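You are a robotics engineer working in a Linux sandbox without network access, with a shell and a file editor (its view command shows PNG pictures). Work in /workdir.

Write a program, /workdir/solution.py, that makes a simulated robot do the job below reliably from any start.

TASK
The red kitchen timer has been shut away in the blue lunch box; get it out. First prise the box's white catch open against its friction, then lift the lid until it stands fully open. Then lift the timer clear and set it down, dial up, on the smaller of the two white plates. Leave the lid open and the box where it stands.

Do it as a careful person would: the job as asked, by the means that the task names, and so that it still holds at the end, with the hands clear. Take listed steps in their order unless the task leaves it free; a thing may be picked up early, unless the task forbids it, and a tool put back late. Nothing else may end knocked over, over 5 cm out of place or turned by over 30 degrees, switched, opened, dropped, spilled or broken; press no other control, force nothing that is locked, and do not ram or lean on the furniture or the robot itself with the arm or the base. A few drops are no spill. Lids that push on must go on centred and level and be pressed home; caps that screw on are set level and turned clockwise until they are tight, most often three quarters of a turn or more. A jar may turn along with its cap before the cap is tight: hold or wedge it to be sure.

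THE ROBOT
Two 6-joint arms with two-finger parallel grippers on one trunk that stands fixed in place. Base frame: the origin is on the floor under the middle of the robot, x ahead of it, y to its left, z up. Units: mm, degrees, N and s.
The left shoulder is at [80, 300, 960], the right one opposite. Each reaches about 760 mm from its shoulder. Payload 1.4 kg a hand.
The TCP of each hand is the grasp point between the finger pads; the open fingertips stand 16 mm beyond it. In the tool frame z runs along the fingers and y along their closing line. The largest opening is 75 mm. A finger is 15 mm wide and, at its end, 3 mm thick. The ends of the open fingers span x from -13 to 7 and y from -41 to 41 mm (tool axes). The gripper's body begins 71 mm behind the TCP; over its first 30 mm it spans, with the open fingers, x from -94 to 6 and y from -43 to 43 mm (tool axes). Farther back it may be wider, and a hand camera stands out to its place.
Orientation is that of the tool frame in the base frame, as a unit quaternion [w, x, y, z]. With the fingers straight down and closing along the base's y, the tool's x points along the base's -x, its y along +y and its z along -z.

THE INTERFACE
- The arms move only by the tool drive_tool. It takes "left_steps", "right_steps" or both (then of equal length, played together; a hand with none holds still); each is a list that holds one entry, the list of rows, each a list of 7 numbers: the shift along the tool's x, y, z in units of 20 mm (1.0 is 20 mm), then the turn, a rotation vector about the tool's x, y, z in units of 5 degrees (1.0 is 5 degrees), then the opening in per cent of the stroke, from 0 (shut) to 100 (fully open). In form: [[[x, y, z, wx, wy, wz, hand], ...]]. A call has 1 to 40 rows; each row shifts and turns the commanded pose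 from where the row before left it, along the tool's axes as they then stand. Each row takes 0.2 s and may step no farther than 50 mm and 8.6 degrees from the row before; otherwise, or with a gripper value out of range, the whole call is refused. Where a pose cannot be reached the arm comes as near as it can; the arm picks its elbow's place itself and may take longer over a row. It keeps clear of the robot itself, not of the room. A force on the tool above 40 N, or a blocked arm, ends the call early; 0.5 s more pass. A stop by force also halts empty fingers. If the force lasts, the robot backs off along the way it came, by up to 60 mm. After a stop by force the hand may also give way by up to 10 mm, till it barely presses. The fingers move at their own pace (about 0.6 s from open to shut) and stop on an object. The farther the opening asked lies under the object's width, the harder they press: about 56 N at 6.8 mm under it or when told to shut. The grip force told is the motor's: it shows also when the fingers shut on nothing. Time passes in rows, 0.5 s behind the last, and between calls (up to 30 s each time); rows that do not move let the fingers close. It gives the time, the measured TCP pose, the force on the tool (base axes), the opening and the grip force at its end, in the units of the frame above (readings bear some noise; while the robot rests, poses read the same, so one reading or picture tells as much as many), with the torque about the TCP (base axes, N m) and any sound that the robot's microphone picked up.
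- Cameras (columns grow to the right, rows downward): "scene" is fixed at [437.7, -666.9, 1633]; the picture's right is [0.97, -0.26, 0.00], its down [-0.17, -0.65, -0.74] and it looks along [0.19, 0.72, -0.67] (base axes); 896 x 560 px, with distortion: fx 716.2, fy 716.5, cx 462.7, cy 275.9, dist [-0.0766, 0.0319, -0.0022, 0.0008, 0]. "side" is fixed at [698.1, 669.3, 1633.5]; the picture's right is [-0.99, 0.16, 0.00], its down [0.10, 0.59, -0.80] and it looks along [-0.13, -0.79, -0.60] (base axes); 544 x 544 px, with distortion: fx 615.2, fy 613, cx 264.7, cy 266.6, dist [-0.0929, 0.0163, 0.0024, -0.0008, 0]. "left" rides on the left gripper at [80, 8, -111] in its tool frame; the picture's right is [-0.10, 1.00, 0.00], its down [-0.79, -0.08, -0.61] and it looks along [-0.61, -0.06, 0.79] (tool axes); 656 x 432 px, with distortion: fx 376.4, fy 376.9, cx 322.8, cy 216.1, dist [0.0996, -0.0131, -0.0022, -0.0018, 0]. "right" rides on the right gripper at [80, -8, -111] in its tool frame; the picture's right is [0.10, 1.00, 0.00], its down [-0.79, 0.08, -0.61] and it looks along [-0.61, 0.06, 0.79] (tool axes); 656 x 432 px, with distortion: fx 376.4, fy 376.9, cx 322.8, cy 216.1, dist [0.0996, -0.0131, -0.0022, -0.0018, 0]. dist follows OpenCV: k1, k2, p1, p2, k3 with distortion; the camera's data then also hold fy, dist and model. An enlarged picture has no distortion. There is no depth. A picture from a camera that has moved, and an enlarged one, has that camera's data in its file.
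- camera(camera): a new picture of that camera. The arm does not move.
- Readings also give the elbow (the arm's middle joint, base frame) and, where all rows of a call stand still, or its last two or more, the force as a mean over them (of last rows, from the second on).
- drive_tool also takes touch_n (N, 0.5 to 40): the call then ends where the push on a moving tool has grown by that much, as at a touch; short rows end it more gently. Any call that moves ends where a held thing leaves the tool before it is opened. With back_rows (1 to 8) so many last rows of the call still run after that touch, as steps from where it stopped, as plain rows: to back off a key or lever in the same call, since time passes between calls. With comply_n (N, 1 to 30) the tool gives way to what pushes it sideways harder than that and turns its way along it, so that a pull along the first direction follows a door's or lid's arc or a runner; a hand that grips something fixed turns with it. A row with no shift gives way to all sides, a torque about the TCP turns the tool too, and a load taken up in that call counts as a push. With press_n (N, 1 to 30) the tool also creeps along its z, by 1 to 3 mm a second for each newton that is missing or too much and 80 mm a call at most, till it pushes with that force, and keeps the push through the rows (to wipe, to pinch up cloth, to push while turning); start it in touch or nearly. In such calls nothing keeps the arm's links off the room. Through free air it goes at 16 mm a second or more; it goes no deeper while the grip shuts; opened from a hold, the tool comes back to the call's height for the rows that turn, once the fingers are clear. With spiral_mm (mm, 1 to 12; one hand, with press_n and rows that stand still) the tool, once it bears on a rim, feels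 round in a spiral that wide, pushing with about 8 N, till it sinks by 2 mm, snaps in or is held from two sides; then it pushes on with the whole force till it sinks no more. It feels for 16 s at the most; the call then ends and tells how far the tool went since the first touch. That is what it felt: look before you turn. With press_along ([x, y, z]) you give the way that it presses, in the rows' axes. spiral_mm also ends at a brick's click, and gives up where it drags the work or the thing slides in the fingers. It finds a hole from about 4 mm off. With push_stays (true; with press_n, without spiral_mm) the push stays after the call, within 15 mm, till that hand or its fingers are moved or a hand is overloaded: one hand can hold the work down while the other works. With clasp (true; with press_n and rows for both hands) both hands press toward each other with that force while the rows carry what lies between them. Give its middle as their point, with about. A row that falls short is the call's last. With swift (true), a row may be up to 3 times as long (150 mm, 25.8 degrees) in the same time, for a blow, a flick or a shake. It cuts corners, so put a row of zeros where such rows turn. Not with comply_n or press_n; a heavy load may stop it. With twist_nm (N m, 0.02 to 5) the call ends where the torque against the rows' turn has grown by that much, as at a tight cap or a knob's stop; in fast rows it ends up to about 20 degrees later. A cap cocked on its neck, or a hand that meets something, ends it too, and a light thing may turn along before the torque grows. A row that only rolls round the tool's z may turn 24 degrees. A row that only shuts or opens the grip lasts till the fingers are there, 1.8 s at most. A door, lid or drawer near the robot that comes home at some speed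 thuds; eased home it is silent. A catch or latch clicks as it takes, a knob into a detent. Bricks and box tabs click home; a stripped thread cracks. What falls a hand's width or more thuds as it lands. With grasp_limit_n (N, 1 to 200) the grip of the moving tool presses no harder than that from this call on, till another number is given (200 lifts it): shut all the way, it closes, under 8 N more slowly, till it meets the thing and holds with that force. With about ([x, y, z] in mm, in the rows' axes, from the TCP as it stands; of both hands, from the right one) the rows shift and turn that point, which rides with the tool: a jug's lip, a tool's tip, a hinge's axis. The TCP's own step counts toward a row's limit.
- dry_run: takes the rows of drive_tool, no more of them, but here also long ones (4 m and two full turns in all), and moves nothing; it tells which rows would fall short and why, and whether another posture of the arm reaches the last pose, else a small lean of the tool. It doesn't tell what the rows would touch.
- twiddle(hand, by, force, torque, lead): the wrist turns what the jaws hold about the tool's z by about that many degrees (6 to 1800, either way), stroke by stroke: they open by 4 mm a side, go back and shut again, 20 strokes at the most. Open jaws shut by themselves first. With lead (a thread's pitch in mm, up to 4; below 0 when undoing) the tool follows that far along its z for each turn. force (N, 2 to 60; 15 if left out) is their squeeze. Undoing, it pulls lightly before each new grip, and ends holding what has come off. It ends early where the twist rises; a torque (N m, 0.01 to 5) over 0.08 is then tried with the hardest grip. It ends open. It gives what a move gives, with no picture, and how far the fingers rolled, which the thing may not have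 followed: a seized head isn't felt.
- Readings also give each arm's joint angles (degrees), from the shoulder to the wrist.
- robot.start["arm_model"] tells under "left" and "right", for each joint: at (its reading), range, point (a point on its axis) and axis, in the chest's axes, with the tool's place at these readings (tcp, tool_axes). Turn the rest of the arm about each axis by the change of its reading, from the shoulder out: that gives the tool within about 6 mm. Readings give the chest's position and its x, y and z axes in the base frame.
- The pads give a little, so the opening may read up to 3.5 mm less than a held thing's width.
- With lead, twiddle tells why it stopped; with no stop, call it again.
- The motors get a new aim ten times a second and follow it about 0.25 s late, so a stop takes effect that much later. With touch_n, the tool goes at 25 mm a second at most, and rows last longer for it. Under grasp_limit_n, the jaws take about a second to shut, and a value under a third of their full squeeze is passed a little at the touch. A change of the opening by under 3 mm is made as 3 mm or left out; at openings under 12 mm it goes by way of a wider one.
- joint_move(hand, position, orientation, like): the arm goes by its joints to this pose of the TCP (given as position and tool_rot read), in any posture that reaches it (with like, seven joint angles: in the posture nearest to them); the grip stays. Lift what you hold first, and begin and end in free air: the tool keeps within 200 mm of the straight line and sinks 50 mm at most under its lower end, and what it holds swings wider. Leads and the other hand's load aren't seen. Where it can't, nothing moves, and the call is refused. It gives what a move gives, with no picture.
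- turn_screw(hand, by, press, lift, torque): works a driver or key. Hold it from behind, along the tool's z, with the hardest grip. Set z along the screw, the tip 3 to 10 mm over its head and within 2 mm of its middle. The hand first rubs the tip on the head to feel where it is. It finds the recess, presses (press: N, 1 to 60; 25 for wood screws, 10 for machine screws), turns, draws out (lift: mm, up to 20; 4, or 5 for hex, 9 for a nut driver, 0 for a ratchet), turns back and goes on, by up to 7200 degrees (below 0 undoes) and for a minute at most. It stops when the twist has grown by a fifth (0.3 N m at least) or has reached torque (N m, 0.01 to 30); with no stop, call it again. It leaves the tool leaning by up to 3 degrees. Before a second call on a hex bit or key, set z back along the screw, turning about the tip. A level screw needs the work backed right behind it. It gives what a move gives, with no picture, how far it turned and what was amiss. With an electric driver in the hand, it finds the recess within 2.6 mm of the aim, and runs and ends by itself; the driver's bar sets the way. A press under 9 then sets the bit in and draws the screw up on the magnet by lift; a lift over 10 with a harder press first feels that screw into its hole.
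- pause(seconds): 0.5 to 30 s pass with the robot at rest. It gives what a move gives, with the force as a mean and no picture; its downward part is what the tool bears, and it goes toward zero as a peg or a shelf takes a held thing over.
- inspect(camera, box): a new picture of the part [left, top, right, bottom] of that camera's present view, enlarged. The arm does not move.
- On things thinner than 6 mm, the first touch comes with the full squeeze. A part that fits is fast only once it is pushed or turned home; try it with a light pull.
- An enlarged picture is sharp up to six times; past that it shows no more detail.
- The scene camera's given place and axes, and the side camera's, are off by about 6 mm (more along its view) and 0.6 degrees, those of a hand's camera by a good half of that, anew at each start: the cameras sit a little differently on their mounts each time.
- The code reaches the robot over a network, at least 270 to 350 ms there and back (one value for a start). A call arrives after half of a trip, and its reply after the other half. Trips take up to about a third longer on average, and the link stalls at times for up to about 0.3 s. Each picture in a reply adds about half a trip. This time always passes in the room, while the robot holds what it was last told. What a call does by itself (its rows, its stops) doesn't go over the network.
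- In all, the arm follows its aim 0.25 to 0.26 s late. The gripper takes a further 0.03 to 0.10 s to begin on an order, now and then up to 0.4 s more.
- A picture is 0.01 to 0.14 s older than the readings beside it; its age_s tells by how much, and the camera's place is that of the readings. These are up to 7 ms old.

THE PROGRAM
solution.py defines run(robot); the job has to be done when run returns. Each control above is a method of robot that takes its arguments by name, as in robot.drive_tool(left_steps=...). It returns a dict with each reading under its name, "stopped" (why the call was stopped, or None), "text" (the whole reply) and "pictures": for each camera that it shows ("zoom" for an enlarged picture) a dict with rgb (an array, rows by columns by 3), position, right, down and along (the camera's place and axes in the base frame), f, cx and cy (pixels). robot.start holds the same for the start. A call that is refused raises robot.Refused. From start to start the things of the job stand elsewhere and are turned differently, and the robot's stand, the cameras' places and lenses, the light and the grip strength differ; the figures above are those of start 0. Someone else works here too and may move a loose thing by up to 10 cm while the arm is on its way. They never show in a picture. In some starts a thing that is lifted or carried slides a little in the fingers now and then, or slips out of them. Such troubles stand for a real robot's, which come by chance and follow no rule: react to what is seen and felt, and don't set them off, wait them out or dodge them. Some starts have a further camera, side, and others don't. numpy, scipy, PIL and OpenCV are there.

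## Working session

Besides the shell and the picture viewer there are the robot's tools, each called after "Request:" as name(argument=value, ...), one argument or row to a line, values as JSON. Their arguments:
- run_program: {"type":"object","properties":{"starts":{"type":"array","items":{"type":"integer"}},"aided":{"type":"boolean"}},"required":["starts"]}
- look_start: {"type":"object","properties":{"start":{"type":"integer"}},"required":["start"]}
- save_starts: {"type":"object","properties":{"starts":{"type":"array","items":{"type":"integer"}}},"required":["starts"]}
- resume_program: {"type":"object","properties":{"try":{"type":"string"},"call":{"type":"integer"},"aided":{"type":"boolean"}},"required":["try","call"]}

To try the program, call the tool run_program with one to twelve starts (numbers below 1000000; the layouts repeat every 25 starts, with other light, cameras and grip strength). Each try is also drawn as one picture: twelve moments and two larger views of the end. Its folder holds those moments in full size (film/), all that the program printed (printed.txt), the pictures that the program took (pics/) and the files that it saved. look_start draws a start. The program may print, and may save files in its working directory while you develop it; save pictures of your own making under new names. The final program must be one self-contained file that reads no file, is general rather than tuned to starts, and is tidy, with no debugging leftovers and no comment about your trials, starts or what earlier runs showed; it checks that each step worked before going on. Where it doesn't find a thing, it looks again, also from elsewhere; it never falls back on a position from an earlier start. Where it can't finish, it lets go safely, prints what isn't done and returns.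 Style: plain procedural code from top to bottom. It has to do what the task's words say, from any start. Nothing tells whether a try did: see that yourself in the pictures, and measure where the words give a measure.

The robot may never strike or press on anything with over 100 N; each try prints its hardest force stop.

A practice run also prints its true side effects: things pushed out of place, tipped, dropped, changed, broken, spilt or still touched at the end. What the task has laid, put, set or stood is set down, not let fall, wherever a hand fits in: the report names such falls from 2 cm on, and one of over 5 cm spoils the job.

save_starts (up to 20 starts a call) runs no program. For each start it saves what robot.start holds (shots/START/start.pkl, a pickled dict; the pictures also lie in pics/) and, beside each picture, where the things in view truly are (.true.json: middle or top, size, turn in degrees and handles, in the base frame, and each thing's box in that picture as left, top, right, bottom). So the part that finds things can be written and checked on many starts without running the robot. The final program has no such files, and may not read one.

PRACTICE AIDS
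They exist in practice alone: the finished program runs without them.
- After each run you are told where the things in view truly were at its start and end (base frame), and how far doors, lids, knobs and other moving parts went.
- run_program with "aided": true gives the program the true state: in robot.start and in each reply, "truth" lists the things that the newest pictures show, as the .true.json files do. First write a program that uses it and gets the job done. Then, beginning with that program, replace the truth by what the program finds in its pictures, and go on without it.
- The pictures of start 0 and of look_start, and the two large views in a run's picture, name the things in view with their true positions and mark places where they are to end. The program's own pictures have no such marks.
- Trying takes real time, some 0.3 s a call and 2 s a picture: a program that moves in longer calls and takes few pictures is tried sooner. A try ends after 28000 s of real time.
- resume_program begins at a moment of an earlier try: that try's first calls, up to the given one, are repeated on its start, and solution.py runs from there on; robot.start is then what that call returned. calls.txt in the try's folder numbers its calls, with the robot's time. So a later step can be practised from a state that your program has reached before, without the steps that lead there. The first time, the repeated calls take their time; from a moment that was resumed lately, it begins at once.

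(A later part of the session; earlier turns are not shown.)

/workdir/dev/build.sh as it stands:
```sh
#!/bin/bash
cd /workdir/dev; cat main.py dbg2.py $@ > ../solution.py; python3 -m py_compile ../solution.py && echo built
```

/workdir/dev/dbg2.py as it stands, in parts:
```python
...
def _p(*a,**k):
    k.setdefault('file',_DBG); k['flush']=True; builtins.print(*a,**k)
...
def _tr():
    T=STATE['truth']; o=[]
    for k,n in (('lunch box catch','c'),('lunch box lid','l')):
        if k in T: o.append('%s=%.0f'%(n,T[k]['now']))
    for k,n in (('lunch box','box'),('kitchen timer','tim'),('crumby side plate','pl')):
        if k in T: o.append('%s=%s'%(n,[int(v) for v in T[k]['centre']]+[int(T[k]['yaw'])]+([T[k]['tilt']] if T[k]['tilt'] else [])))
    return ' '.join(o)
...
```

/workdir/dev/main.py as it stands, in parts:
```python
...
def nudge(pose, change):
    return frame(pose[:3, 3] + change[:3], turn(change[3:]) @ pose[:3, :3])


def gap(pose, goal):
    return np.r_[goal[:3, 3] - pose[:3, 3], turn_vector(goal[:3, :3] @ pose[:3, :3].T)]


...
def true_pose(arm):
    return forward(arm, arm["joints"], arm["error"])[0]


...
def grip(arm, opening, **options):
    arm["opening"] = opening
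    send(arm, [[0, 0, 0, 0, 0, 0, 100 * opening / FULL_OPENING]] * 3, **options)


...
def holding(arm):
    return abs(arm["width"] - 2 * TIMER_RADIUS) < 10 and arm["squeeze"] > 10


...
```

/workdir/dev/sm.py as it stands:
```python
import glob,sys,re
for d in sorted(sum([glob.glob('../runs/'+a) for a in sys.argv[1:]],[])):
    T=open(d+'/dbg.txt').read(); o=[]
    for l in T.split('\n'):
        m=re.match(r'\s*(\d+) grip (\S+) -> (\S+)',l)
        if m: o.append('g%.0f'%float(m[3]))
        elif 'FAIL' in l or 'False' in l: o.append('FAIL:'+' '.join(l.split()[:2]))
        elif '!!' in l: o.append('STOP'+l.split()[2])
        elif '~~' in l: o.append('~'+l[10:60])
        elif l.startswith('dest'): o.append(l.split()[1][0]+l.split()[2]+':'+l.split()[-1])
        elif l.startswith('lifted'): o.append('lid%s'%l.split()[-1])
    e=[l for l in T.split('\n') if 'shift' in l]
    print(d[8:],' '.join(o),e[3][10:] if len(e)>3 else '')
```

```bash
cd /workdir/runs; for s in 30 31 32; do echo == $s; sed -n '/lifted/,$p' 017_start$s/dbg.txt | cut -c1-230; done
```

```text
== 30
lifted, drift -0.9
 42 see_open_box ok [ 3.9  1.2 -2.7 -0.2 -0.7  0.7  3.8] [55 62  6] 109 c=70 l=105 box=[671, -121, 921, -89] tim=[671, -121, 921, -89] pl=[616, 143, 910, -109]
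 46 glance plate_in_room scene [608.8 131.2 900. ] [-3.2  5.2  1. ] [89]
 46 see_plate ok [ 16.3   5.4 -12.6 -21.5  28.9   0. ] [24] [607.6 132.  902. ] c=70 l=105 box=[671, -121, 921, -89] tim=[671, -121, 921, -89] pl=[616, 143, 910, -109]
    shift [  0.2 -11.1   0.6   2.2   0.4   4.7]
 49 see_timer ok [-4.9 -2.4 -1.6] [97] [ 660.8 -135.9  902.4] 
dest right 58 [592.  118.9 906. ] off 21
 53 see_timer ok [ 0.9  4.2 -0.6] [98] [ 661.7 -131.7  901.8] 
 55 grip 0 -> 61.2 [ 663.  -131.1  939.9] p58 y15 F [-6.1, -3.4, -0.3]
 59 glance plate_in_room side None [ 0.6 -2.1  1. ] [56]
dest right 58 [592.  118.9 906. ] off 21
  !! call 60 stopped in row 7 (right hand): the held thing left the tool; the commanded pose is now the measured one time: 104.4 | left_position: [396.9, 300.1, 885.1] | left_tool_rot: [-0.001, 0.0, 1.0, -0.003] | left_contact_for
 61 glance plate_in_room scene [608.8 129.7 900. ] [-3.2  3.7  1. ] [59]
dest right 58 [592.  118.9 906. ] off 21
 62 grip 75.0 -> 74.5 [ 626.4  -38.3 1013.6] p60 y25 F [-1.4, -0.4, -1.9]
 68 glance plate_in_room scene [608.8 131.2 900. ] [-3.2  5.2  1. ] [91]
 68 see_plate ok [ 33.   59.1  23.5  13.5 -17.8  -0. ] [18] [610.2 129.9 899.7] c=70 l=105 box=[671, -119, 921, -89] tim=[653, -57, 921, -71] pl=[616, 143, 910, -109]
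    shift [ -0.4 -10.8   0.8   2.2   0.    4.3]
 72 see_timer ok [-16.7  67.4  -1.9] [86] [644.  -68.5 900.5] 
dest right 58 [592.  118.9 906. ] off 21
 77 see_timer ok [-0.6  2.7  2.2] [95] [643.4 -65.8 902.7] 
 81 grip 0 -> 61.2 [643.2 -65.7 940. ] p58 y22 F [-3.4, -2.4, 0.3]
 86 glance plate_in_room side None [-7.2 -2.2  1. ] [55]
dest right 58 [592.  118.9 906. ] off 21
 89 glance plate_in_room scene [608.5 130.8 900. ] [-7.5  0.8  1. ] [71]
dest right 58 [592.  118.9 906. ] off 21
 93 grip 75.0 -> 74.9 [594.1 123.3 933.4] p60 y39 F [-4.0, -2.1, -0.7]
 98 glance plate_in_room scene [608.8 131.1 900. ] [-3.2  5.1  1. ] [92]
 98 see_plate ok [ 13.1   9.6 -29.9   2.2   8.8  -0. ] [17] [607.5 133.1 899.6] c=70 l=105 box=[671, -119, 921, -89] tim=[606, 133, 923, -55] pl=[616, 143, 910, -109]
    shift [ -0.4 -10.9   1.2   2.2   0.3   4.8]
101 see_timer ok [ 8.   3.3 -1.1] [100] [600.  122.2 904.9] 
calls 103 time 174.5
== 31
lifted, drift 0.5
 41 see_open_box ok [10.1  3.3 -3.2 -0.2 -0.5  0.9  3.4] [55 50  6] 108 c=70 l=105 box=[680, -171, 921, -88] tim=[680, -172, 921, -88] pl=[608, 83, 910, 7]
 45 glance plate_in_room scene [619.8  89.1 900. ] [-4.2  7.1  1. ] [70]
 45 see_plate ok [-3.7 -0.3 58.3  7.6 -8.8 -0. ] [98] [616.5  85.5 902.6] c=70 l=105 box=[680, -171, 921, -88] tim=[680, -172, 921, -88] pl=[608, 83, 910, 7]
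    shift [21.5  9.8 -3.6  2.   0.8 -0. ]
 48 see_timer ok [-3.  -2.9 -2.4] [98] [ 689.7 -169.8  901.6] 
dest right 58 [620.1  89.3 906. ] off 0
 52 see_timer ok [ 1.6  1.8 -0.4] [93] [ 691.3 -168.   901.1] 
 54 grip 0 -> 61.0 [ 690.7 -170.7  938.3] p52 y12 F [-5.9, -0.9, 0.2]
  !! call 55 stopped in row 7 (right hand): the held thing left the tool; the commanded pose is now the measured one time: 98.8 | left_position: [398.2, 302.0, 885.0] | left_tool_rot: [0.003, 0.0, 1.0, -0.001] | left_contact_force
 56 glance plate_in_room scene [620.2  89.1 900. ] [-3.8 -0.9  1. ] [100]
dest right 52 [620.1  89.3 906. ] off 0
 57 grip 75.0 -> 75.1 [ 692.1 -169.7  993.2] p52 y12 F [-1.7, -0.5, -1.4]
 62 glance plate_in_room scene [619.8  89.1 900. ] [-4.2  7.1  1. ] [69]
 62 see_plate ok [-0.1  3.1 55.2  7.5 -9.3  0. ] [99] [620.1  89.1 899.7] c=70 l=105 box=[680, -171, 921, -88] tim=[672, -179, 921, -84] pl=[608, 83, 910, 7]
    shift [21.3 10.  -3.4  2.   0.9 -0. ]
 65 see_timer ok [-6.5 -6.5  0.3] [100] [ 683.2 -176.3  901.8] 
dest right 58 [620.1  89.3 906. ] off 0
 68 see_timer ok [ 0.7  1.7 -0.7] [96] [ 683.9 -174.6  901.1] 
 70 grip 0 -> 61.0 [ 683.7 -175.8  939.8] p52 y11 F [-6.8, -0.5, 0.0]
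 73 glance plate_in_room scene [620.1  89.2 900. ] [-3.9  3.2  1. ] [99]
dest right 52 [620.1  89.3 906. ] off 0
 77 glance plate_in_room side [599.3  83.6 900. ] [3.3 5.6 1. ] [77]
dest right 52 [599.3  83.6 906. ] off 0
 80 glance plate_in_room side [599.1  83.7 900. ] [-0.9 -2.3  1. ] [85]
dest right 52 [599.3  83.6 906. ] off 0
 84 grip 75.0 -> 75.1 [604.   84.8 944.8] p52 y35 F [0.9, 0.0, 0.2]
 89 glance plate_in_room scene [619.9  89.  900. ] [-4.1  7.   1. ] [71]
 89 see_plate ok [-28.7 -52.   10.9  -1.1   8.6   0. ] [18] [622.5  86.  900.3] c=70 l=105 box=[680, -171, 921, -88] tim=[592, 78, 923, -61] pl=[608, 83, 910, 7]
    shift [19.5 13.3 -3.4  2.1  0.8  0. ]
 92 see_timer ok [ 7.8  4.8 -3.1] [100] [607.1  88.4 902.9] 
calls 94 time 166.1
== 32
lifted, drift 0.1
 45 see_open_box ok [ 2.9  1.9 -1.1 -0.5  0.7 -0.1  3.4] [57 46 11] 108 c=70 l=105 box=[676, -119, 921, -90] tim=[676, -120, 921, -90] pl=[701, 172, 910, 88]
 51 glance plate_in_room scene [701.7 179.4 900. ] [-6.3  1.4  1. ] [96]
 51 see_plate ok [ 20.9 -19.1 -20.7   0.    0.    0. ] [0] [700.2 177.1 901.9] c=70 l=105 box=[676, -119, 921, -90] tim=[676, -120, 921, -90] pl=[701, 172, 910, 88]
    shift [ 2.4  5.8  2.3 -0.  -1.1 -0.1]
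 55 see_timer ok [-1.2  2.5 -1.3] [96] [ 674.6 -113.3  902.7] 
dest right 58 [606.8  52.9 900. ] off 158
 59 see_timer ok [ 2.3  3.5 -0.3] [97] [ 676.9 -109.8  902.4] 
 61 grip 0 -> 61.2 [ 678.4 -110.5  941.3] p49 y17 F [-3.9, -1.2, 0.6]
 64 glance plate_in_room scene [702.  179.4 900. ] [-2.   1.4  1. ] [100]
dest right 49 [606.8  52.9 900. ] off 158
 67 glance plate_in_room scene [701.9 179.4 900. ] [-6.1 -2.6  1. ] [97]
dest right 49 [606.8  52.9 900. ] off 158
 71 grip 75.0 -> 75.0 [610.7  56.4 938.8] p50 y33 F [0.4, -0.5, -0.2]
 77 glance plate_in_room scene [701.8 179.4 900. ] [-2.2 -2.6  1. ] [94]
 77 see_plate ok [ 13.5 -21.8  27.4   0.    0.    0. ] [0] [700.9 179.5 899.3] c=70 l=105 box=[676, -119, 921, -90] tim=[609, 48, 917, -74] pl=[701, 172, 910, 88]
    shift [ 3.7  6.2  3.5  0.1 -1.1 -0.1]
 84 see_timer ok [11.8  5.1 -6.1] [92] [618.6  58.  893.9] 
calibrate left True [-0.5  4.   4.7] [64 66]
 93 glance plate_in_room scene [701.9 179.4 900. ] [-2.1 -2.6  1. ] [100]
 93 see_plate ok [-3.9  5.5 52.4  4.5 -5.   0. ] [32] [702.7 166.7 906.6] c=70 l=105 box=[676, -119, 921, -90] tim=[609, 48, 917, -74] pl=[701, 172, 910, 88]
    shift [ 6.7  0.8  0.1  1.6  1.8 -1. ]
 96 see_timer ok [-9.9 -2.6  7. ] [95] [608.6  55.4 900.9] 
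dest left 58 [701.9 179.5 906. ] off 0
100 see_timer ok [ 1.2  0.6 -0.4] [90] [609.8  55.9 900.6] 
103 grip 0 -> 0.0 [609.7  57.6 936.8] p49 y-24 F [-5.5, 2.2, -0.9]
104 grip 75.0 -> 74.8 [609.1  56.6 937.4] p49 y-24 F [0.2, 0.3, 0.0]
109 glance plate_in_room scene [702.  179.6 900. ] [-2.  -6.4  1. ] [92]
109 see_plate ok [ 3.9 19.4 42.4  7.2 -5.2  0. ] [32] [702.6 182.4 899.8] c=70 l=105 box=[676, -119, 921, -90] tim=[664, 39, 917, -73] pl=[701, 172, 910, 88]
    shift [ 5.7 -2.4  0.1  1.5  1.8 -0.8]
112 see_timer ok [ 54.8 -11.   -0.6] [100] [663.4  44.4 900.3] 
dest left 58 [701.9 179.5 906. ] off 0
117 see_timer ok [1.9 4.1 2. ] [92] [665.4  48.5 902.3] 
120 grip 0 -> 61.0 [666.2  47.9 938. ] p49 y-23 F [1.3, -1.1, 0.9]
125 glance plate_in_room side [701.3 169.  900. ] [1.3 3.  1. ] [100]
dest left 49 [701.9 179.5 906. ] off 0
127 glance plate_in_room scene [701.8 179.  900. ] [1.8 5.  1. ] [90]
dest left 49 [701.9 179.5 906. ] off 0
131 grip 75.0 -> 75.0 [702.3 178.6 941.5] p49 y-11 F [5.5, -1.9, 1.2]
136 glance plate_in_room scene [701.8 179.2 900. ] [-2.2 -2.8  1. ] [100]
136 see_plate ok [25.5 24.5 33.5  4.9 -8.7 -0. ] [19] [701.5 179.6 901.2] c=70 l=105 box=[676, -119, 921, -90] tim=[702, 172, 923, -61] pl=[701, 172, 910, 88]
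    shift [ 6.  -3.5 -1.1  1.5  2.  -0.6]
140 see_timer ok [ 4.  -1.1 -3.8] [100] [705.9 178.4 902.2] 
calls 142 time 233.2
```

Request:
run_program(
  starts=[35,36,37,38,39,40,41,42,43,44,50,51],
  aided=true,
)

```text
start 35: the program ran to its end; ended at 142 s after 76 calls; force stops 0; side effects: none; picture: runs/018_start35/film.png
truly, at the start (base frame, mm): lunch box catch middle [594.0, -120.0, 944.0], turned to 0.0 degrees (shut 0.0, open 70.0); lunch box lid middle [667.0, -120.0, 967.0], turned to -0.0 degrees (shut 0.0, open 105.0); crumby side plate middle [606.0, 124.0, 910.0], turned 174.0 degrees; lunch box middle [670.0, -120.0, 921.0], turned -90.0 degrees
truly, at the end (base frame, mm): lunch box catch middle [591.0, -121.0, 931.0], turned to 67.2 degrees (shut 0.0, open 70.0); lunch box lid middle [789.0, -118.0, 1010.0], turned to 105.0 degrees (shut 0.0, open 105.0); kitchen timer middle [604.0, 123.0, 923.0], turned -67.0 degrees; crumby side plate middle [606.0, 124.0, 910.0], turned 174.0 degrees; dial middle [604.0, 123.0, 954.0], turned to 0.0 degrees (shut 0.0, open 355.0); lunch box middle [677.0, -120.0, 921.0], turned -89.0 degrees
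truly, parts that move: lunch box catch turns from 0 (shut) to 70 (open) degrees: 0 at the start, 0 to 67.2 on the way, 67.2 at the end; lunch box lid turns from 0 (shut) to 105 (open) degrees: -0 at the start, -0 to 105 on the way, 105 at the end; cutlery unit drawer slides from 0 (shut) to 565 (open) mm: 0 at the start, 0 to 0 on the way, 0 at the end; dial turns from 0 (shut) to 355 (open) degrees: 0 at the start, 0 to 0 on the way, 0 at the end
Done: the lunch box stands open and the timer is on the small plate.

start 36: the program ran to its end; ended at 143 s after 79 calls; force stops 0; side effects: none; picture: runs/018_start36/film.png
truly, at the start (base frame, mm): lunch box catch middle [594.0, -120.0, 944.0], turned to 0.0 degrees (shut 0.0, open 70.0); lunch box lid middle [667.0, -120.0, 967.0], turned to -0.0 degrees (shut 0.0, open 105.0); crumby side plate middle [636.0, 140.0, 910.0], turned 48.0 degrees; lunch box middle [670.0, -120.0, 921.0], turned -90.0 degrees
truly, at the end (base frame, mm): lunch box catch middle [584.0, -123.0, 931.0], turned to 69.9 degrees (shut 0.0, open 70.0); lunch box lid middle [781.0, -120.0, 1010.0], turned to 105.0 degrees (shut 0.0, open 105.0); kitchen timer middle [618.0, 128.0, 923.0], turned -68.0 degrees; crumby side plate middle [636.0, 140.0, 910.0], turned 48.0 degrees; dial middle [618.0, 128.0, 954.0], turned to 0.0 degrees (shut 0.0, open 355.0); lunch box middle [669.0, -122.0, 921.0], turned -89.0 degrees
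truly, parts that move: lunch box catch turns from 0 (shut) to 70 (open) degrees: 0 at the start, 0 to 69.9 on the way, 69.9 at the end; lunch box lid turns from 0 (shut) to 105 (open) degrees: -0 at the start, -0 to 105 on the way, 105 at the end; cutlery unit drawer slides from 0 (shut) to 565 (open) mm: 0 at the start, 0 to 0 on the way, 0 at the end; dial turns from 0 (shut) to 355 (open) degrees: 0 at the start, 0 to 0 on the way, 0 at the end
Done: the lunch box stands open and the timer is on the small plate.

start 37: the program ran to its end; ended at 132 s after 72 calls; force stops 0; side effects: none; picture: runs/018_start37/film.png
truly, at the start (base frame, mm): lunch box catch middle [544.0, -170.0, 944.0], turned to 0.0 degrees (shut 0.0, open 70.0); lunch box lid middle [617.0, -170.0, 967.0], turned to -0.0 degrees (shut 0.0, open 105.0); crumby side plate middle [566.0, 95.0, 910.0], turned 175.0 degrees; lunch box middle [620.0, -170.0, 921.0], turned -90.0 degrees; cutlery unit drawer middle [748.0, -130.0, 777.0], slid to 0.0 (shut 0.0, open 565.0); used mug middle [785.0, -425.0, 947.0], turned 110.0 degrees
truly, at the end (base frame, mm): lunch box catch middle [536.0, -172.0, 931.0], turned to 69.2 degrees (shut 0.0, open 70.0); lunch box lid middle [734.0, -171.0, 1010.0], turned to 105.0 degrees (shut 0.0, open 105.0); kitchen timer middle [569.0, 94.0, 923.0], turned -64.0 degrees; crumby side plate middle [566.0, 95.0, 910.0], turned 174.0 degrees; dial middle [569.0, 94.0, 954.0], turned to 0.2 degrees (shut 0.0, open 355.0); lunch box middle [622.0, -171.0, 921.0], turned -90.0 degrees; used mug middle [785.0, -425.0, 947.0], turned 110.0 degrees
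truly, parts that move: lunch box catch turns from 0 (shut) to 70 (open) degrees: 0 at the start, 0 to 69.2 on the way, 69.2 at the end; lunch box lid turns from 0 (shut) to 105 (open) degrees: -0 at the start, -0 to 105 on the way, 105 at the end; cutlery unit drawer slides from 0 (shut) to 565 (open) mm: 0 at the start, 0 to 0 on the way, 0 at the end; dial turns from 0 (shut) to 355 (open) degrees: 0 at the start, 0 to 0.2 on the way, 0.2 at the end
Done: the lunch box stands open and the timer is on the small plate.

start 38: the program ran to its end; ended at 128 s after 71 calls; force stops 0; side effects: none; picture: runs/018_start38/film.png
truly, at the start (base frame, mm): lunch box catch middle [544.0, -220.0, 944.0], turned to 0.0 degrees (shut 0.0, open 70.0); lunch box lid middle [617.0, -220.0, 967.0], turned to -0.0 degrees (shut 0.0, open 105.0); crumby side plate middle [579.0, 21.0, 910.0], turned 170.0 degrees; lunch box middle [620.0, -220.0, 921.0], turned -90.0 degrees; cutlery unit drawer middle [748.0, -180.0, 777.0], slid to 0.0 (shut 0.0, open 565.0); used mug middle [785.0, -475.0, 947.0], turned 110.0 degrees
truly, at the end (base frame, mm): lunch box catch middle [541.0, -220.0, 931.0], turned to 69.3 degrees (shut 0.0, open 70.0); lunch box lid middle [738.0, -221.0, 1010.0], turned to 105.0 degrees (shut 0.0, open 105.0); kitchen timer middle [583.0, 23.0, 923.0], turned -67.0 degrees; crumby side plate middle [579.0, 21.0, 910.0], turned 170.0 degrees; lunch box middle [626.0, -220.0, 921.0], turned -90.0 degrees; dial middle [583.0, 23.0, 954.0], turned to 0.0 degrees (shut 0.0, open 355.0); cutlery unit drawer middle [748.0, -180.0, 777.0], slid to 0.0 (shut 0.0, open 565.0); used mug middle [785.0, -475.0, 947.0], turned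 110.0 degrees
truly, parts that move: lunch box catch turns from 0 (shut) to 70 (open) degrees: 0 at the start, 0 to 69.3 on the way, 69.3 at the end; lunch box lid turns from 0 (shut) to 105 (open) degrees: -0 at the start, -0 to 105 on the way, 105 at the end; cutlery unit drawer slides from 0 (shut) to 565 (open) mm: 0 at the start, 0 to 0 on the way, 0 at the end; dial turns from 0 (shut) to 355 (open) degrees: 0 at the start, 0 to 0 on the way, 0 at the end
Done: the lunch box stands open and the timer is on the small plate.

start 39: the program ran to its end; ended at 140 s after 75 calls; force stops 0; side effects: none; picture: runs/018_start39/film.png
truly, at the start (base frame, mm): lunch box catch middle [594.0, -120.0, 944.0], turned to 0.0 degrees (shut 0.0, open 70.0); lunch box lid middle [667.0, -120.0, 967.0], turned to -0.0 degrees (shut 0.0, open 105.0); crumby side plate middle [616.0, 150.0, 910.0], turned 168.0 degrees; lunch box middle [670.0, -120.0, 921.0], turned -90.0 degrees
truly, at the end (base frame, mm): lunch box catch middle [588.0, -124.0, 931.0], turned to 68.6 degrees (shut 0.0, open 70.0); lunch box lid middle [786.0, -117.0, 1010.0], turned to 105.0 degrees (shut 0.0, open 105.0); kitchen timer middle [592.0, 135.0, 923.0], turned -65.0 degrees; crumby side plate middle [616.0, 150.0, 910.0], turned 167.0 degrees; dial middle [592.0, 135.0, 954.0], turned to 0.0 degrees (shut 0.0, open 355.0); lunch box middle [674.0, -121.0, 921.0], turned -88.0 degrees
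truly, parts that move: lunch box catch turns from 0 (shut) to 70 (open) degrees: 0 at the start, 0 to 68.6 on the way, 68.6 at the end; lunch box lid turns from 0 (shut) to 105 (open) degrees: -0 at the start, -0 to 105 on the way, 105 at the end; cutlery unit drawer slides from 0 (shut) to 565 (open) mm: 0 at the start, 0 to 0 on the way, 0 at the end; dial turns from 0 (shut) to 355 (open) degrees: 0 at the start, 0 to 0 on the way, 0 at the end
Done: the lunch box stands open and the timer is on the small plate.

start 40: the program ran to its end; ended at 139 s after 76 calls; force stops 0; side effects: none; picture: runs/018_start40/film.png
truly, at the start (base frame, mm): lunch box catch middle [594.0, -120.0, 944.0], turned to 0.0 degrees (shut 0.0, open 70.0); lunch box lid middle [667.0, -120.0, 967.0], turned to -0.0 degrees (shut 0.0, open 105.0); crumby side plate middle [624.0, 152.0, 910.0], turned -85.0 degrees; lunch box middle [670.0, -120.0, 921.0], turned -90.0 degrees
truly, at the end (base frame, mm): lunch box catch middle [583.0, -124.0, 931.0], turned to 69.3 degrees (shut 0.0, open 70.0); lunch box lid middle [781.0, -119.0, 1010.0], turned to 105.0 degrees (shut 0.0, open 105.0); kitchen timer middle [597.0, 131.0, 923.0], turned -64.0 degrees; crumby side plate middle [624.0, 152.0, 910.0], turned -85.0 degrees; dial middle [597.0, 131.0, 954.0], turned to 0.0 degrees (shut 0.0, open 355.0); lunch box middle [669.0, -122.0, 921.0], turned -89.0 degrees; used mug middle [835.0, -375.0, 947.0], turned 110.0 degrees
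truly, parts that move: lunch box catch turns from 0 (shut) to 70 (open) degrees: 0 at the start, 0 to 69.3 on the way, 69.3 at the end; lunch box lid turns from 0 (shut) to 105 (open) degrees: -0 at the start, -0 to 105 on the way, 105 at the end; cutlery unit drawer slides from 0 (shut) to 565 (open) mm: 0 at the start, 0 to 0 on the way, 0 at the end; dial turns from 0 (shut) to 355 (open) degrees: 0 at the start, 0 to 0 on the way, 0 at the end
Done: the lunch box stands open and the timer is on the small plate.

start 41: the program ran to its end; ended at 192 s after 108 calls; force stops 0; side effects: none; picture: runs/018_start41/film.png
truly, at the start (base frame, mm): lunch box catch middle [544.0, -120.0, 944.0], turned to 0.0 degrees (shut 0.0, open 70.0); lunch box lid middle [617.0, -120.0, 967.0], turned to -0.0 degrees (shut 0.0, open 105.0); crumby side plate middle [610.0, 118.0, 910.0], turned 87.0 degrees; lunch box middle [620.0, -120.0, 921.0], turned -90.0 degrees; used mug middle [785.0, -375.0, 947.0], turned 110.0 degrees; cutlery unit drawer middle [748.0, -80.0, 777.0], slid to 0.0 (shut 0.0, open 565.0)
truly, at the end (base frame, mm): lunch box catch middle [542.0, -123.0, 931.0], turned to 70.0 degrees (shut 0.0, open 70.0); lunch box lid middle [739.0, -116.0, 1010.0], turned to 105.0 degrees (shut 0.0, open 105.0); kitchen timer middle [609.0, 123.0, 923.0], turned -57.0 degrees; crumby side plate middle [610.0, 118.0, 910.0], turned 87.0 degrees; dial middle [609.0, 123.0, 954.0], turned to 0.0 degrees (shut 0.0, open 355.0); lunch box middle [627.0, -120.0, 921.0], turned -88.0 degrees; used mug middle [785.0, -375.0, 947.0], turned 110.0 degrees
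truly, parts that move: lunch box catch turns from 0 (shut) to 70 (open) degrees: 0 at the start, 0 to 70 on the way, 70 at the end; lunch box lid turns from 0 (shut) to 105 (open) degrees: -0 at the start, -0 to 105 on the way, 105 at the end; cutlery unit drawer slides from 0 (shut) to 565 (open) mm: 0 at the start, 0 to 0 on the way, 0 at the end; dial turns from 0 (shut) to 355 (open) degrees: 0 at the start, 0 to 0 on the way, 0 at the end
Done: the lunch box stands open and the timer is on the small plate.

start 42: the program ran to its end; ended at 136 s after 77 calls; force stops 0; side effects: none; picture: runs/018_start42/film.png
truly, at the start (base frame, mm): lunch box catch middle [544.0, -170.0, 944.0], turned to 0.0 degrees (shut 0.0, open 70.0); lunch box lid middle [617.0, -170.0, 967.0], turned to -0.0 degrees (shut 0.0, open 105.0); crumby side plate middle [588.0, 75.0, 910.0], turned -75.0 degrees; lunch box middle [620.0, -170.0, 921.0], turned -90.0 degrees; cutlery unit drawer middle [748.0, -130.0, 777.0], slid to 0.0 (shut 0.0, open 565.0); used mug middle [785.0, -425.0, 947.0], turned 110.0 degrees
truly, at the end (base frame, mm): lunch box catch middle [544.0, -171.0, 931.0], turned to 69.7 degrees (shut 0.0, open 70.0); lunch box lid middle [741.0, -168.0, 1010.0], turned to 105.0 degrees (shut 0.0, open 105.0); kitchen timer middle [592.0, 84.0, 923.0], turned -65.0 degrees; crumby side plate middle [588.0, 75.0, 910.0], turned -75.0 degrees; lunch box middle [629.0, -170.0, 921.0], turned -89.0 degrees; dial middle [592.0, 84.0, 954.0], turned to 0.1 degrees (shut 0.0, open 355.0); used mug middle [785.0, -425.0, 947.0], turned 110.0 degrees; cutlery unit drawer middle [748.0, -130.0, 777.0], slid to 0.0 (shut 0.0, open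 565.0)
truly, parts that move: lunch box catch turns from 0 (shut) to 70 (open) degrees: 0 at the start, 0 to 69.7 on the way, 69.7 at the end; lunch box lid turns from 0 (shut) to 105 (open) degrees: -0 at the start, -0 to 105 on the way, 105 at the end; cutlery unit drawer slides from 0 (shut) to 565 (open) mm: 0 at the start, 0 to 0 on the way, 0 at the end; dial turns from 0 (shut) to 355 (open) degrees: 0 at the start, 0 to 0.1 on the way, 0.1 at the end
Done: the lunch box stands open and the timer is on the small plate.

start 43: the program ran to its end; ended at 137 s after 72 calls; force stops 0; side effects: none; picture: runs/018_start43/film.png
truly, at the start (base frame, mm): lunch box catch middle [544.0, -120.0, 944.0], turned to 0.0 degrees (shut 0.0, open 70.0); lunch box lid middle [617.0, -120.0, 967.0], turned to -0.0 degrees (shut 0.0, open 105.0); crumby side plate middle [595.0, 116.0, 910.0], turned -78.0 degrees; lunch box middle [620.0, -120.0, 921.0], turned -90.0 degrees; used mug middle [785.0, -375.0, 947.0], turned 110.0 degrees; cutlery unit drawer middle [748.0, -80.0, 777.0], slid to 0.0 (shut 0.0, open 565.0)
truly, at the end (base frame, mm): lunch box catch middle [538.0, -122.0, 931.0], turned to 70.0 degrees (shut 0.0, open 70.0); lunch box lid middle [735.0, -118.0, 1010.0], turned to 105.0 degrees (shut 0.0, open 105.0); kitchen timer middle [601.0, 121.0, 923.0], turned -69.0 degrees; crumby side plate middle [595.0, 116.0, 910.0], turned -78.0 degrees; dial middle [601.0, 121.0, 954.0], turned to 0.0 degrees (shut 0.0, open 355.0); lunch box middle [623.0, -120.0, 921.0], turned -89.0 degrees; used mug middle [785.0, -375.0, 947.0], turned 110.0 degrees
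truly, parts that move: lunch box catch turns from 0 (shut) to 70 (open) degrees: 0 at the start, 0 to 70 on the way, 70 at the end; lunch box lid turns from 0 (shut) to 105 (open) degrees: -0 at the start, -0 to 105 on the way, 105 at the end; cutlery unit drawer slides from 0 (shut) to 565 (open) mm: 0 at the start, 0 to 0 on the way, 0 at the end; dial turns from 0 (shut) to 355 (open) degrees: 0 at the start, 0 to 0 on the way, 0 at the end
Done: the lunch box stands open and the timer is on the small plate.

start 44: the program ran to its end; ended at 178 s after 95 calls; force stops 0; side effects: none; picture: runs/018_start44/film.png
truly, at the start (base frame, mm): lunch box catch middle [544.0, -120.0, 944.0], turned to 0.0 degrees (shut 0.0, open 70.0); lunch box lid middle [617.0, -120.0, 967.0], turned to -0.0 degrees (shut 0.0, open 105.0); crumby side plate middle [601.0, 143.0, 910.0], turned -177.0 degrees; lunch box middle [620.0, -120.0, 921.0], turned -90.0 degrees; used mug middle [785.0, -375.0, 947.0], turned 110.0 degrees; cutlery unit drawer middle [748.0, -80.0, 777.0], slid to 0.0 (shut 0.0, open 565.0)
truly, at the end (base frame, mm): lunch box catch middle [542.0, -120.0, 931.0], turned to 70.0 degrees (shut 0.0, open 70.0); lunch box lid middle [739.0, -119.0, 1010.0], turned to 105.0 degrees (shut 0.0, open 105.0); kitchen timer middle [591.0, 138.0, 923.0], turned -67.0 degrees; crumby side plate middle [601.0, 143.0, 910.0], turned -177.0 degrees; dial middle [591.0, 138.0, 954.0], turned to 0.3 degrees (shut 0.0, open 355.0); lunch box middle [627.0, -119.0, 921.0], turned -90.0 degrees; used mug middle [785.0, -375.0, 947.0], turned 110.0 degrees
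truly, parts that move: lunch box catch turns from 0 (shut) to 70 (open) degrees: 0 at the start, 0 to 70 on the way, 70 at the end; lunch box lid turns from 0 (shut) to 105 (open) degrees: -0 at the start, -0 to 105 on the way, 105 at the end; cutlery unit drawer slides from 0 (shut) to 565 (open) mm: 0 at the start, 0 to 0 on the way, 0 at the end; dial turns from 0 (shut) to 355 (open) degrees: 0 at the start, 0 to 0.4 on the way, 0.3 at the end
Done: the lunch box stands open and the timer is on the small plate.

start 50: the program ran to its end; ended at 144 s after 76 calls; force stops 0; side effects: none; picture: runs/018_start50/film.png
truly, at the start (base frame, mm): lunch box catch middle [594.0, -220.0, 944.0], turned to 0.0 degrees (shut 0.0, open 70.0); lunch box lid middle [667.0, -220.0, 967.0], turned to -0.0 degrees (shut 0.0, open 105.0); crumby side plate middle [671.0, 63.0, 910.0], turned 171.0 degrees; lunch box middle [670.0, -220.0, 921.0], turned -90.0 degrees; cutlery unit drawer middle [798.0, -180.0, 777.0], slid to 0.0 (shut 0.0, open 565.0)
truly, at the end (base frame, mm): lunch box catch middle [594.0, -222.0, 931.0], turned to 69.5 degrees (shut 0.0, open 70.0); lunch box lid middle [792.0, -218.0, 1010.0], turned to 105.0 degrees (shut 0.0, open 105.0); kitchen timer middle [683.0, 36.0, 923.0], turned -68.0 degrees; crumby side plate middle [671.0, 63.0, 910.0], turned 171.0 degrees; lunch box middle [680.0, -221.0, 921.0], turned -89.0 degrees; dial middle [683.0, 36.0, 954.0], turned to 0.0 degrees (shut 0.0, open 355.0)
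truly, parts that move: lunch box catch turns from 0 (shut) to 70 (open) degrees: 0 at the start, 0 to 69.5 on the way, 69.5 at the end; lunch box lid turns from 0 (shut) to 105 (open) degrees: -0 at the start, -0 to 105 on the way, 105 at the end; cutlery unit drawer slides from 0 (shut) to 565 (open) mm: 0 at the start, 0 to 0 on the way, 0 at the end; dial turns from 0 (shut) to 355 (open) degrees: 0 at the start, 0 to 0 on the way, 0 at the end
Done: the lunch box stands open and the timer is on the small plate.

start 51: the program ran to its end; ended at 203 s after 111 calls; force stops 0; side effects: none; picture: runs/018_start51/film.png
truly, at the start (base frame, mm): lunch box catch middle [544.0, -170.0, 944.0], turned to 0.0 degrees (shut 0.0, open 70.0); lunch box lid middle [617.0, -170.0, 967.0], turned to -0.0 degrees (shut 0.0, open 105.0); crumby side plate middle [680.0, 106.0, 910.0], turned 90.0 degrees; lunch box middle [620.0, -170.0, 921.0], turned -90.0 degrees; cutlery unit drawer middle [748.0, -130.0, 777.0], slid to 0.0 (shut 0.0, open 565.0); used mug middle [785.0, -425.0, 947.0], turned 110.0 degrees
truly, at the end (base frame, mm): lunch box catch middle [547.0, -168.0, 931.0], turned to 70.0 degrees (shut 0.0, open 70.0); lunch box lid middle [744.0, -169.0, 1010.0], turned to 105.0 degrees (shut 0.0, open 105.0); kitchen timer middle [688.0, 105.0, 923.0], turned -64.0 degrees; crumby side plate middle [680.0, 106.0, 910.0], turned 90.0 degrees; lunch box middle [632.0, -169.0, 921.0], turned -90.0 degrees; dial middle [688.0, 105.0, 954.0], turned to -0.0 degrees (shut 0.0, open 355.0); used mug middle [785.0, -425.0, 947.0], turned 110.0 degrees
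truly, parts that move: lunch box catch turns from 0 (shut) to 70 (open) degrees: 0 at the start, 0 to 70 on the way, 70 at the end; lunch box lid turns from 0 (shut) to 105 (open) degrees: -0 at the start, -0 to 105 on the way, 105 at the end; cutlery unit drawer slides from 0 (shut) to 565 (open) mm: 0 at the start, 0 to 0 on the way, 0 at the end; dial turns from 0 (shut) to 355 (open) degrees: 0 at the start, 0 to 0 on the way, -0 at the end; clip jaw turns from -20 (shut) to 24 (open) degrees: -0 at the start, -0 to -0 on the way, -0 at the end
Done: the lunch box stands open and the timer is on the small plate.
```

```bash
cd /workdir/dev; python3 sm.py '018*'; cd ../runs; for s in 41 44; do echo == $s; sed -n '/lifted/,$p' 018_start$s/dbg.txt | cut -c1-230; done; grep -h "grip 0 -> 61" -A3 018_start35/dbg.txt | head; ls 018_start41
```

```text
018_start35 g39 g57 g40 g57 lid-2.1 r58:9 g61 r58:9 r58:9 g75 [ 4.4 -6.  -1.8 -1.1 -0.8 -2.2]
018_start36 g40 g58 g40 g58 lid0.9 r58:30 g61 r58:30 r58:30 g75 [15.3 -0.8  1.5  2.3  1.2 -1.6]
018_start37 g39 g57 g39 g57 lid0.3 r58:0 g61 r46:0 r46:0 g75 [ 55.9 -13.5  -8.6  11.2  -2.4  -1. ]
018_start38 g40 g57 g40 g57 lid0.6 r58:0 g61 r46:0 r46:0 g75 [11.5  3.3  1.9  1.4 -1.6 -1.5]
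018_start39 g40 g57 g40 g56 lid-1.8 r58:33 g61 r58:33 r58:33 g75 [-9.1 -4.6  0.3 -1.8  0.7 -2.3]
018_start40 g40 g57 g40 g57 lid-0.4 r58:39 g61 r58:39 r58:39 g75 [-10.5   2.    2.4  -1.5  -0.2  -3.4]
018_start41 g40 g56 g39 g57 lid-1.4 r58:21 g61 r58:21 STOP57 r58:21 g75 FAIL:68 see_timer l58:0 g61 l46:0 l46:0 g75 [ -9.9 -14.9   2.7  -4.6   0.1   0.6]
018_start42 g39 g56 g39 g56 lid-0.9 r58:0 g61 r49:0 r49:0 g75 [  6.1 -12.9  -1.5   1.8  -0.    0.3]
018_start43 g39 g57 g40 g57 lid-0.6 r58:0 g61 r58:0 r58:0 g75 [ -1.6 -11.1   1.7   0.8  -2.3   4.5]
018_start44 g40 g57 g39 g57 lid-2.6 r58:12 g61 STOP53 r58:12 g75 r58:12 g61 r58:12 r58:12 g75 [-1.7 -9.7  0.2  0.1 -0.7  5.2]
018_start50 g40 g57 g39 g57 lid-0.5 r58:18 g61 r58:15 r58:15 g75 [ 2.5 18.1  0.3  2.4  0.6 -3.1]
018_start51 g40 g57 g40 g57 lid-0.5 r58:158 g61 r46:158 r46:158 g75 l58:0 g61 l55:0 l55:0 g75 [  1.7 -14.1   2.3  -1.9  -1.3  -0.2]
== 41
lifted, drift -1.4
 40 see_open_box ok [ 5.5  1.7 -2.9 -0.2 -1.5  0.9  3.7] [55 50  8] 109 c=70 l=105 box=[627, -120, 921, -88] tim=[627, -120, 921, -88] pl=[610, 118, 910, 87]
 44 glance plate_in_room scene [619.5 102.8 900. ] [-4.5 -3.2  1. ] [90]
 44 see_plate ok [-22.4 -27.7  76.8   6.7  -4.7   0. ] [29] [619.8 106.6 903. ] c=70 l=105 box=[627, -120, 921, -88] tim=[627, -120, 921, -88] pl=[610, 118, 910, 87]
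    shift [ -7.7 -14.9   3.   -3.9   0.4   0.4]
 47 see_timer ok [-5.  -5.1 -2.9] [96] [ 635.1 -139.1  901.1] 
dest right 58 [602.5  90.6 906. ] off 21
 50 see_timer ok [1.2 2.3 0.8] [98] [ 636.3 -136.8  901.8] 
 52 grip 0 -> 61.2 [ 636.8 -137.5  938.5] p58 y16 F [-4.2, -0.7, 0.9]
 55 glance plate_in_room scene [620.5 103.3 900. ] [-3.5 -2.7  1. ] [73]
dest right 58 [602.5  90.6 906. ] off 21
  !! call 57 stopped in row 7 (right hand): the held thing left the tool; the commanded pose is now the measured one time: 106.1 | left_position: [397.0, 299.9, 888.3] | left_tool_rot: [0.0, 0.004, 1.0, 0.003] | left_contact_force
 58 glance plate_in_room scene [619.3 103.1 900. ] [-4.7 -2.9  1. ] [85]
dest right 58 [602.5  90.6 906. ] off 21
 59 grip 75.0 -> 75.1 [ 607.    94.8 1002.5] p66 y36 F [-0.6, -0.9, 0.3]
 65 glance plate_in_room scene [619.4 102.7 900. ] [-4.6 -3.3  1. ] [92]
 65 see_plate ok [ -6.7 -32.2  46.6  -5.3   1.5  -0. ] [32] [619.1 101.8 900. ] c=70 l=105 box=[627, -120, 921, -88] tim=[596, 108, 923, -61] pl=[610, 118, 910, 87]
    shift [ -6.3 -15.7   2.7  -4.    0.    0. ]
 68 see_timer FAIL [-54.4  74.4 -79.6] [0]  
 70 glance timer_in_room scene [606.7  90.7 904. ] [-54.4  74.4 -79.6] [0]
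 73 see_timer ok [ 3.4  5.6 -1.2] [100] [610.   96.4 902.8] 
calibrate left True [-0.   0.   7.2] [64 61]
 81 glance plate_in_room scene [619.6 102.7 900. ] [-4.4 -3.3  1. ] [95]
 81 see_plate ok [11.  13.9 23.5  0.7 -5.3 -0. ] [46] [611.2 119.4 901. ] c=70 l=105 box=[627, -120, 921, -88] tim=[596, 108, 923, -61] pl=[610, 118, 910, 87]
    shift [ 10.8 -18.6   0.8   0.5   0.2   0.4]
 84 see_timer ok [ 2.7 -2.8 -0.6] [97] [612.7  93.6 902.1] 
dest left 58 [619.5 102.9 906. ] off 0
 87 see_timer ok [-4.  -3.2  1.7] [96] [608.7  90.4 903.9] 
 89 grip 0 -> 61.0 [610.   90.6 941.6] p46 y-21 F [-6.4, 2.3, 0.1]
 92 glance plate_in_room scene [619.4 103.1 900. ] [-0.6 -6.9  1. ] [76]
dest left 46 [619.5 102.9 906. ] off 0
 94 glance plate_in_room scene [619.4 103.1 900. ] [-4.6  1.1  1. ] [78]
dest left 46 [619.5 102.9 906. ] off 0
 98 grip 75.0 -> 75.1 [620.6 102.4 942. ] p46 y-19 F [-0.2, 0.0, -0.5]
103 glance plate_in_room scene [619.6 102.7 900. ] [-4.4  0.7  1. ] [95]
103 see_plate ok [16.9 -1.3 30.9 -0.7 -6.5 -0. ] [48] [620.7 105.8 900.1] c=70 l=105 box=[627, -120, 921, -88] tim=[609, 123, 923, -57] pl=[610, 118, 910, 87]
    shift [  9.5 -21.8   0.8   0.5   0.3   0.3]
106 see_timer ok [ 5.   3.1 -4.8] [97] [624.5 106.1 901.2] 
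calls 108 time 191.7
== 44
lifted, drift -2.6
 39 see_open_box ok [ 6.3  4.7 -3.3  0.2 -1.7  0.8  3.4] [52 50  6] 108 c=70 l=105 box=[627, -119, 921, -90] tim=[627, -119, 921, -90] pl=[601, 143, 910, -177]
 43 glance plate_in_room scene [595.3 148.2 900. ] [3.3 2.2 1. ] [100]
 43 see_plate ok [-42.9 -10.2  47.9  -5.8   3.3  -0. ] [21] [593.6 144.3 903.7] c=70 l=105 box=[627, -119, 921, -90] tim=[627, -119, 921, -90] pl=[601, 143, 910, -177]
    shift [ 2.3 -0.7  0.2  1.  -0.5  4.9]
 46 see_timer ok [-3.9  1.6 -2.9] [99] [ 624.8 -115.6  901.1] 
dest right 58 [585.8 141.  906. ] off 12
 49 see_timer ok [-0.5  0.1  0.6] [100] [ 624.3 -115.5  901.7] 
 52 grip 0 -> 61.2 [ 623.7 -115.1  940.2] p58 y18 F [-4.8, -1.5, 0.6]
  !! call 53 stopped in row 8 (right hand): the held thing left the tool; the commanded pose is now the measured one time: 103.5 | left_position: [397.5, 297.4, 885.3] | left_tool_rot: [0.002, 0.005, 1.0, -0.004] | left_contact_fo
 54 glance plate_in_room scene [594.5 147.5 900. ] [ 2.5 -2.5  1. ] [78]
dest right 58 [585.8 141.  906. ] off 12
 55 grip 75.0 -> 75.0 [ 621.6 -116.2  989.8] p56 y18 F [-0.1, -0.5, -1.0]
 61 glance plate_in_room scene [595.3 148.2 900. ] [3.3 2.2 1. ] [100]
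 61 see_plate ok [-43.8 -17.8  58.7  -6.4  -0.1   0. ] [16] [595.1 148.7 900.3] c=70 l=105 box=[627, -119, 921, -90] tim=[620, -121, 921, -88] pl=[601, 143, 910, -177]
    shift [ 3.3 -1.9 -0.1  1.  -0.7  4.6]
 66 see_timer ok [-6.4 -0.9 -0.3] [100] [ 618.5 -116.5  900.8] 
dest right 58 [585.8 141.  906. ] off 12
 70 see_timer ok [-1.1 -0.5  0.5] [99] [ 617.4 -117.   901.3] 
 73 grip 0 -> 61.4 [ 617.9 -115.5  937.6] p58 y18 F [-1.8, -1.3, -0.1]
 76 glance plate_in_room scene [594.2 147.4 900. ] [-5.8 -6.6  1. ] [68]
dest right 58 [585.8 141.  906. ] off 12
 79 glance plate_in_room scene [595.5 147.8 900. ] [-0.5 -2.2  1. ] [87]
dest right 58 [585.8 141.  906. ] off 12
 83 grip 75.0 -> 75.0 [586.7 142.4 941.6] p58 y40 F [-0.1, -2.1, 0.1]
 89 glance plate_in_room scene [595.3 148.2 900. ] [ 3.3 -1.8  1. ] [100]
 89 see_plate ok [108.5 147.4 -68.4  -4.3 -25.1   0. ] [20] [596.5 146.9 899.5] c=70 l=105 box=[627, -119, 921, -90] tim=[591, 138, 923, -67] pl=[601, 143, 910, -177]
    shift [ 2.2 -0.2  0.5  1.  -0.8  4.6]
 93 see_timer ok [ 1.9  3.2 -1.6] [100] [587.7 144.2 904.4] 
calls 95 time 178.0
 54 grip 0 -> 61.2 [ 684.8 -126.1  939.8] p58 y16 F [3.1, 1.4, 0.6]
 58 glance plate_in_room scene [613.8 119.3 900. ] [ 1.8 -2.7  1. ] [100]
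dest right 58 [606.6 113.8 906. ] off 9
 61 glance plate_in_room scene [613.7 119.2 900. ] [ 5.7 -2.8  1. ] [95]
calls.txt
dbg.txt
film
film.png
log.pkl
moves.txt
pics
printed.txt
solution.py
```

View /workdir/runs/018_start41/film.png

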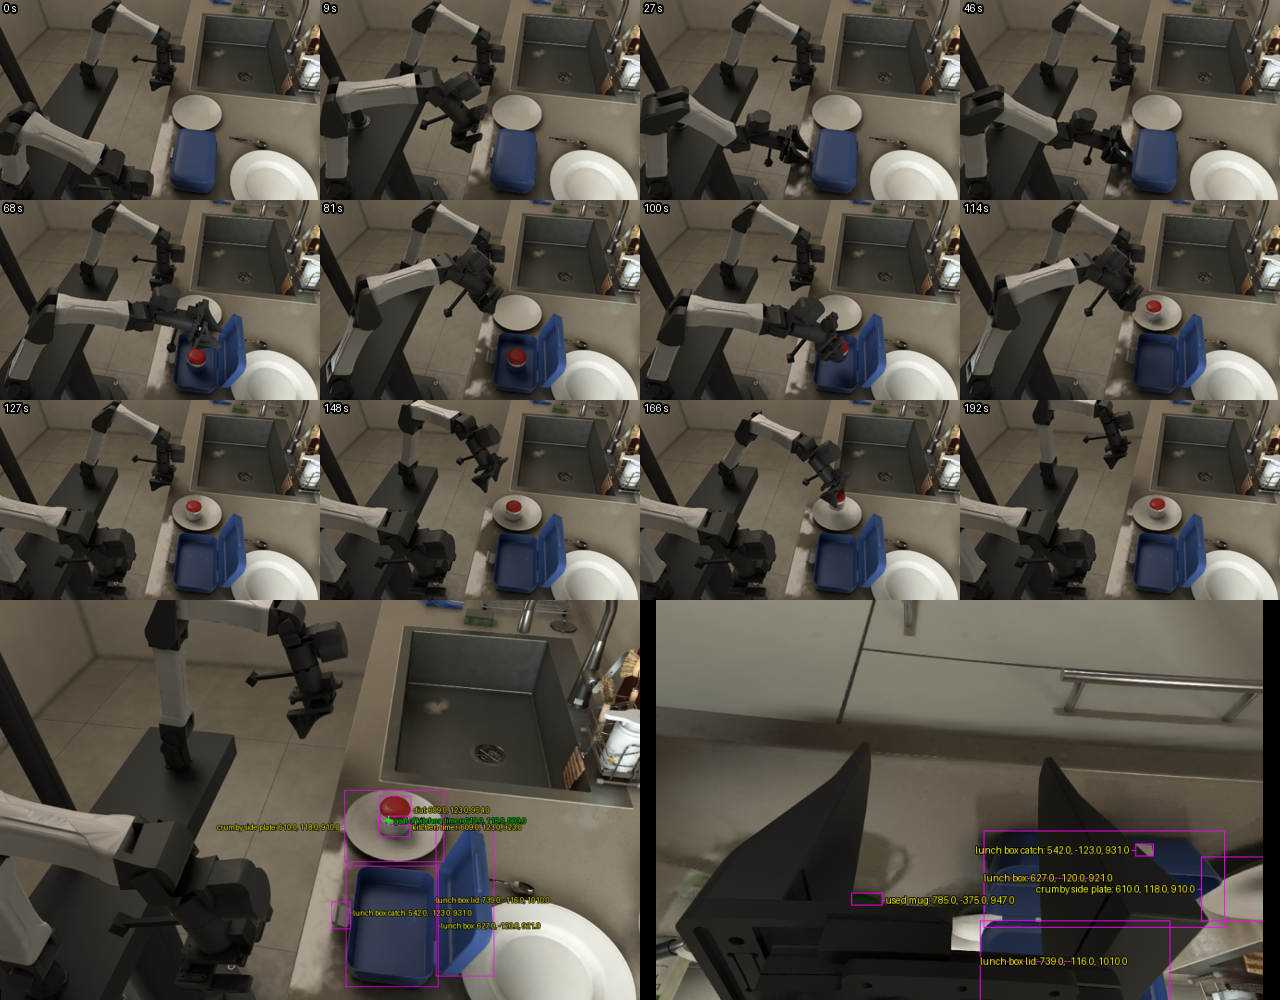

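```bash
cd /workdir/dev; cat > drop.py <<'EOF'

# ======== development only: let the timer fall part-way to test the recovery
DROP={'armed':False,'done':False,'y':None}
_transport=transport
def transport(arms,arm,timer,pitch,plate,box):
    if not DROP['done']:
        rng=np.random.default_rng(int(abs(arm['robot'].start['left_position'][0]*1000+arm['robot'].start['right_position'][1]*777)))
        DROP.update(armed=True,box=box,y=rng.uniform(85,175))
    return _transport(arms,arm,timer,pitch,plate,box)
_move2=move
def move(arm,goals,**k):
    if DROP['armed'] and holding(arm):
        inv=np.linalg.inv(DROP['box']); a=true_pose(arm); ya=(inv@a)[1,3]; yb=(inv@goals[-1])[1,3]
        if ya<DROP['y']+3 and DROP['y']<=yb+3:
            _move2(arm,[nudge(a,gap(a,goals[-1])*np.clip((DROP['y']-ya)/(yb-ya),0.01,1))],**k)
            DROP.update(armed=False,done=True)
            grip(arm,75)
            arm['robot'].pause(seconds=2); arm['robot'].camera(camera='scene')
            _p('DROPPED at %.0f'%DROP['y'],_tr())
            return False
    return _move2(arm,goals,**k)
EOF
./build.sh drop.py
```

```text
built
```

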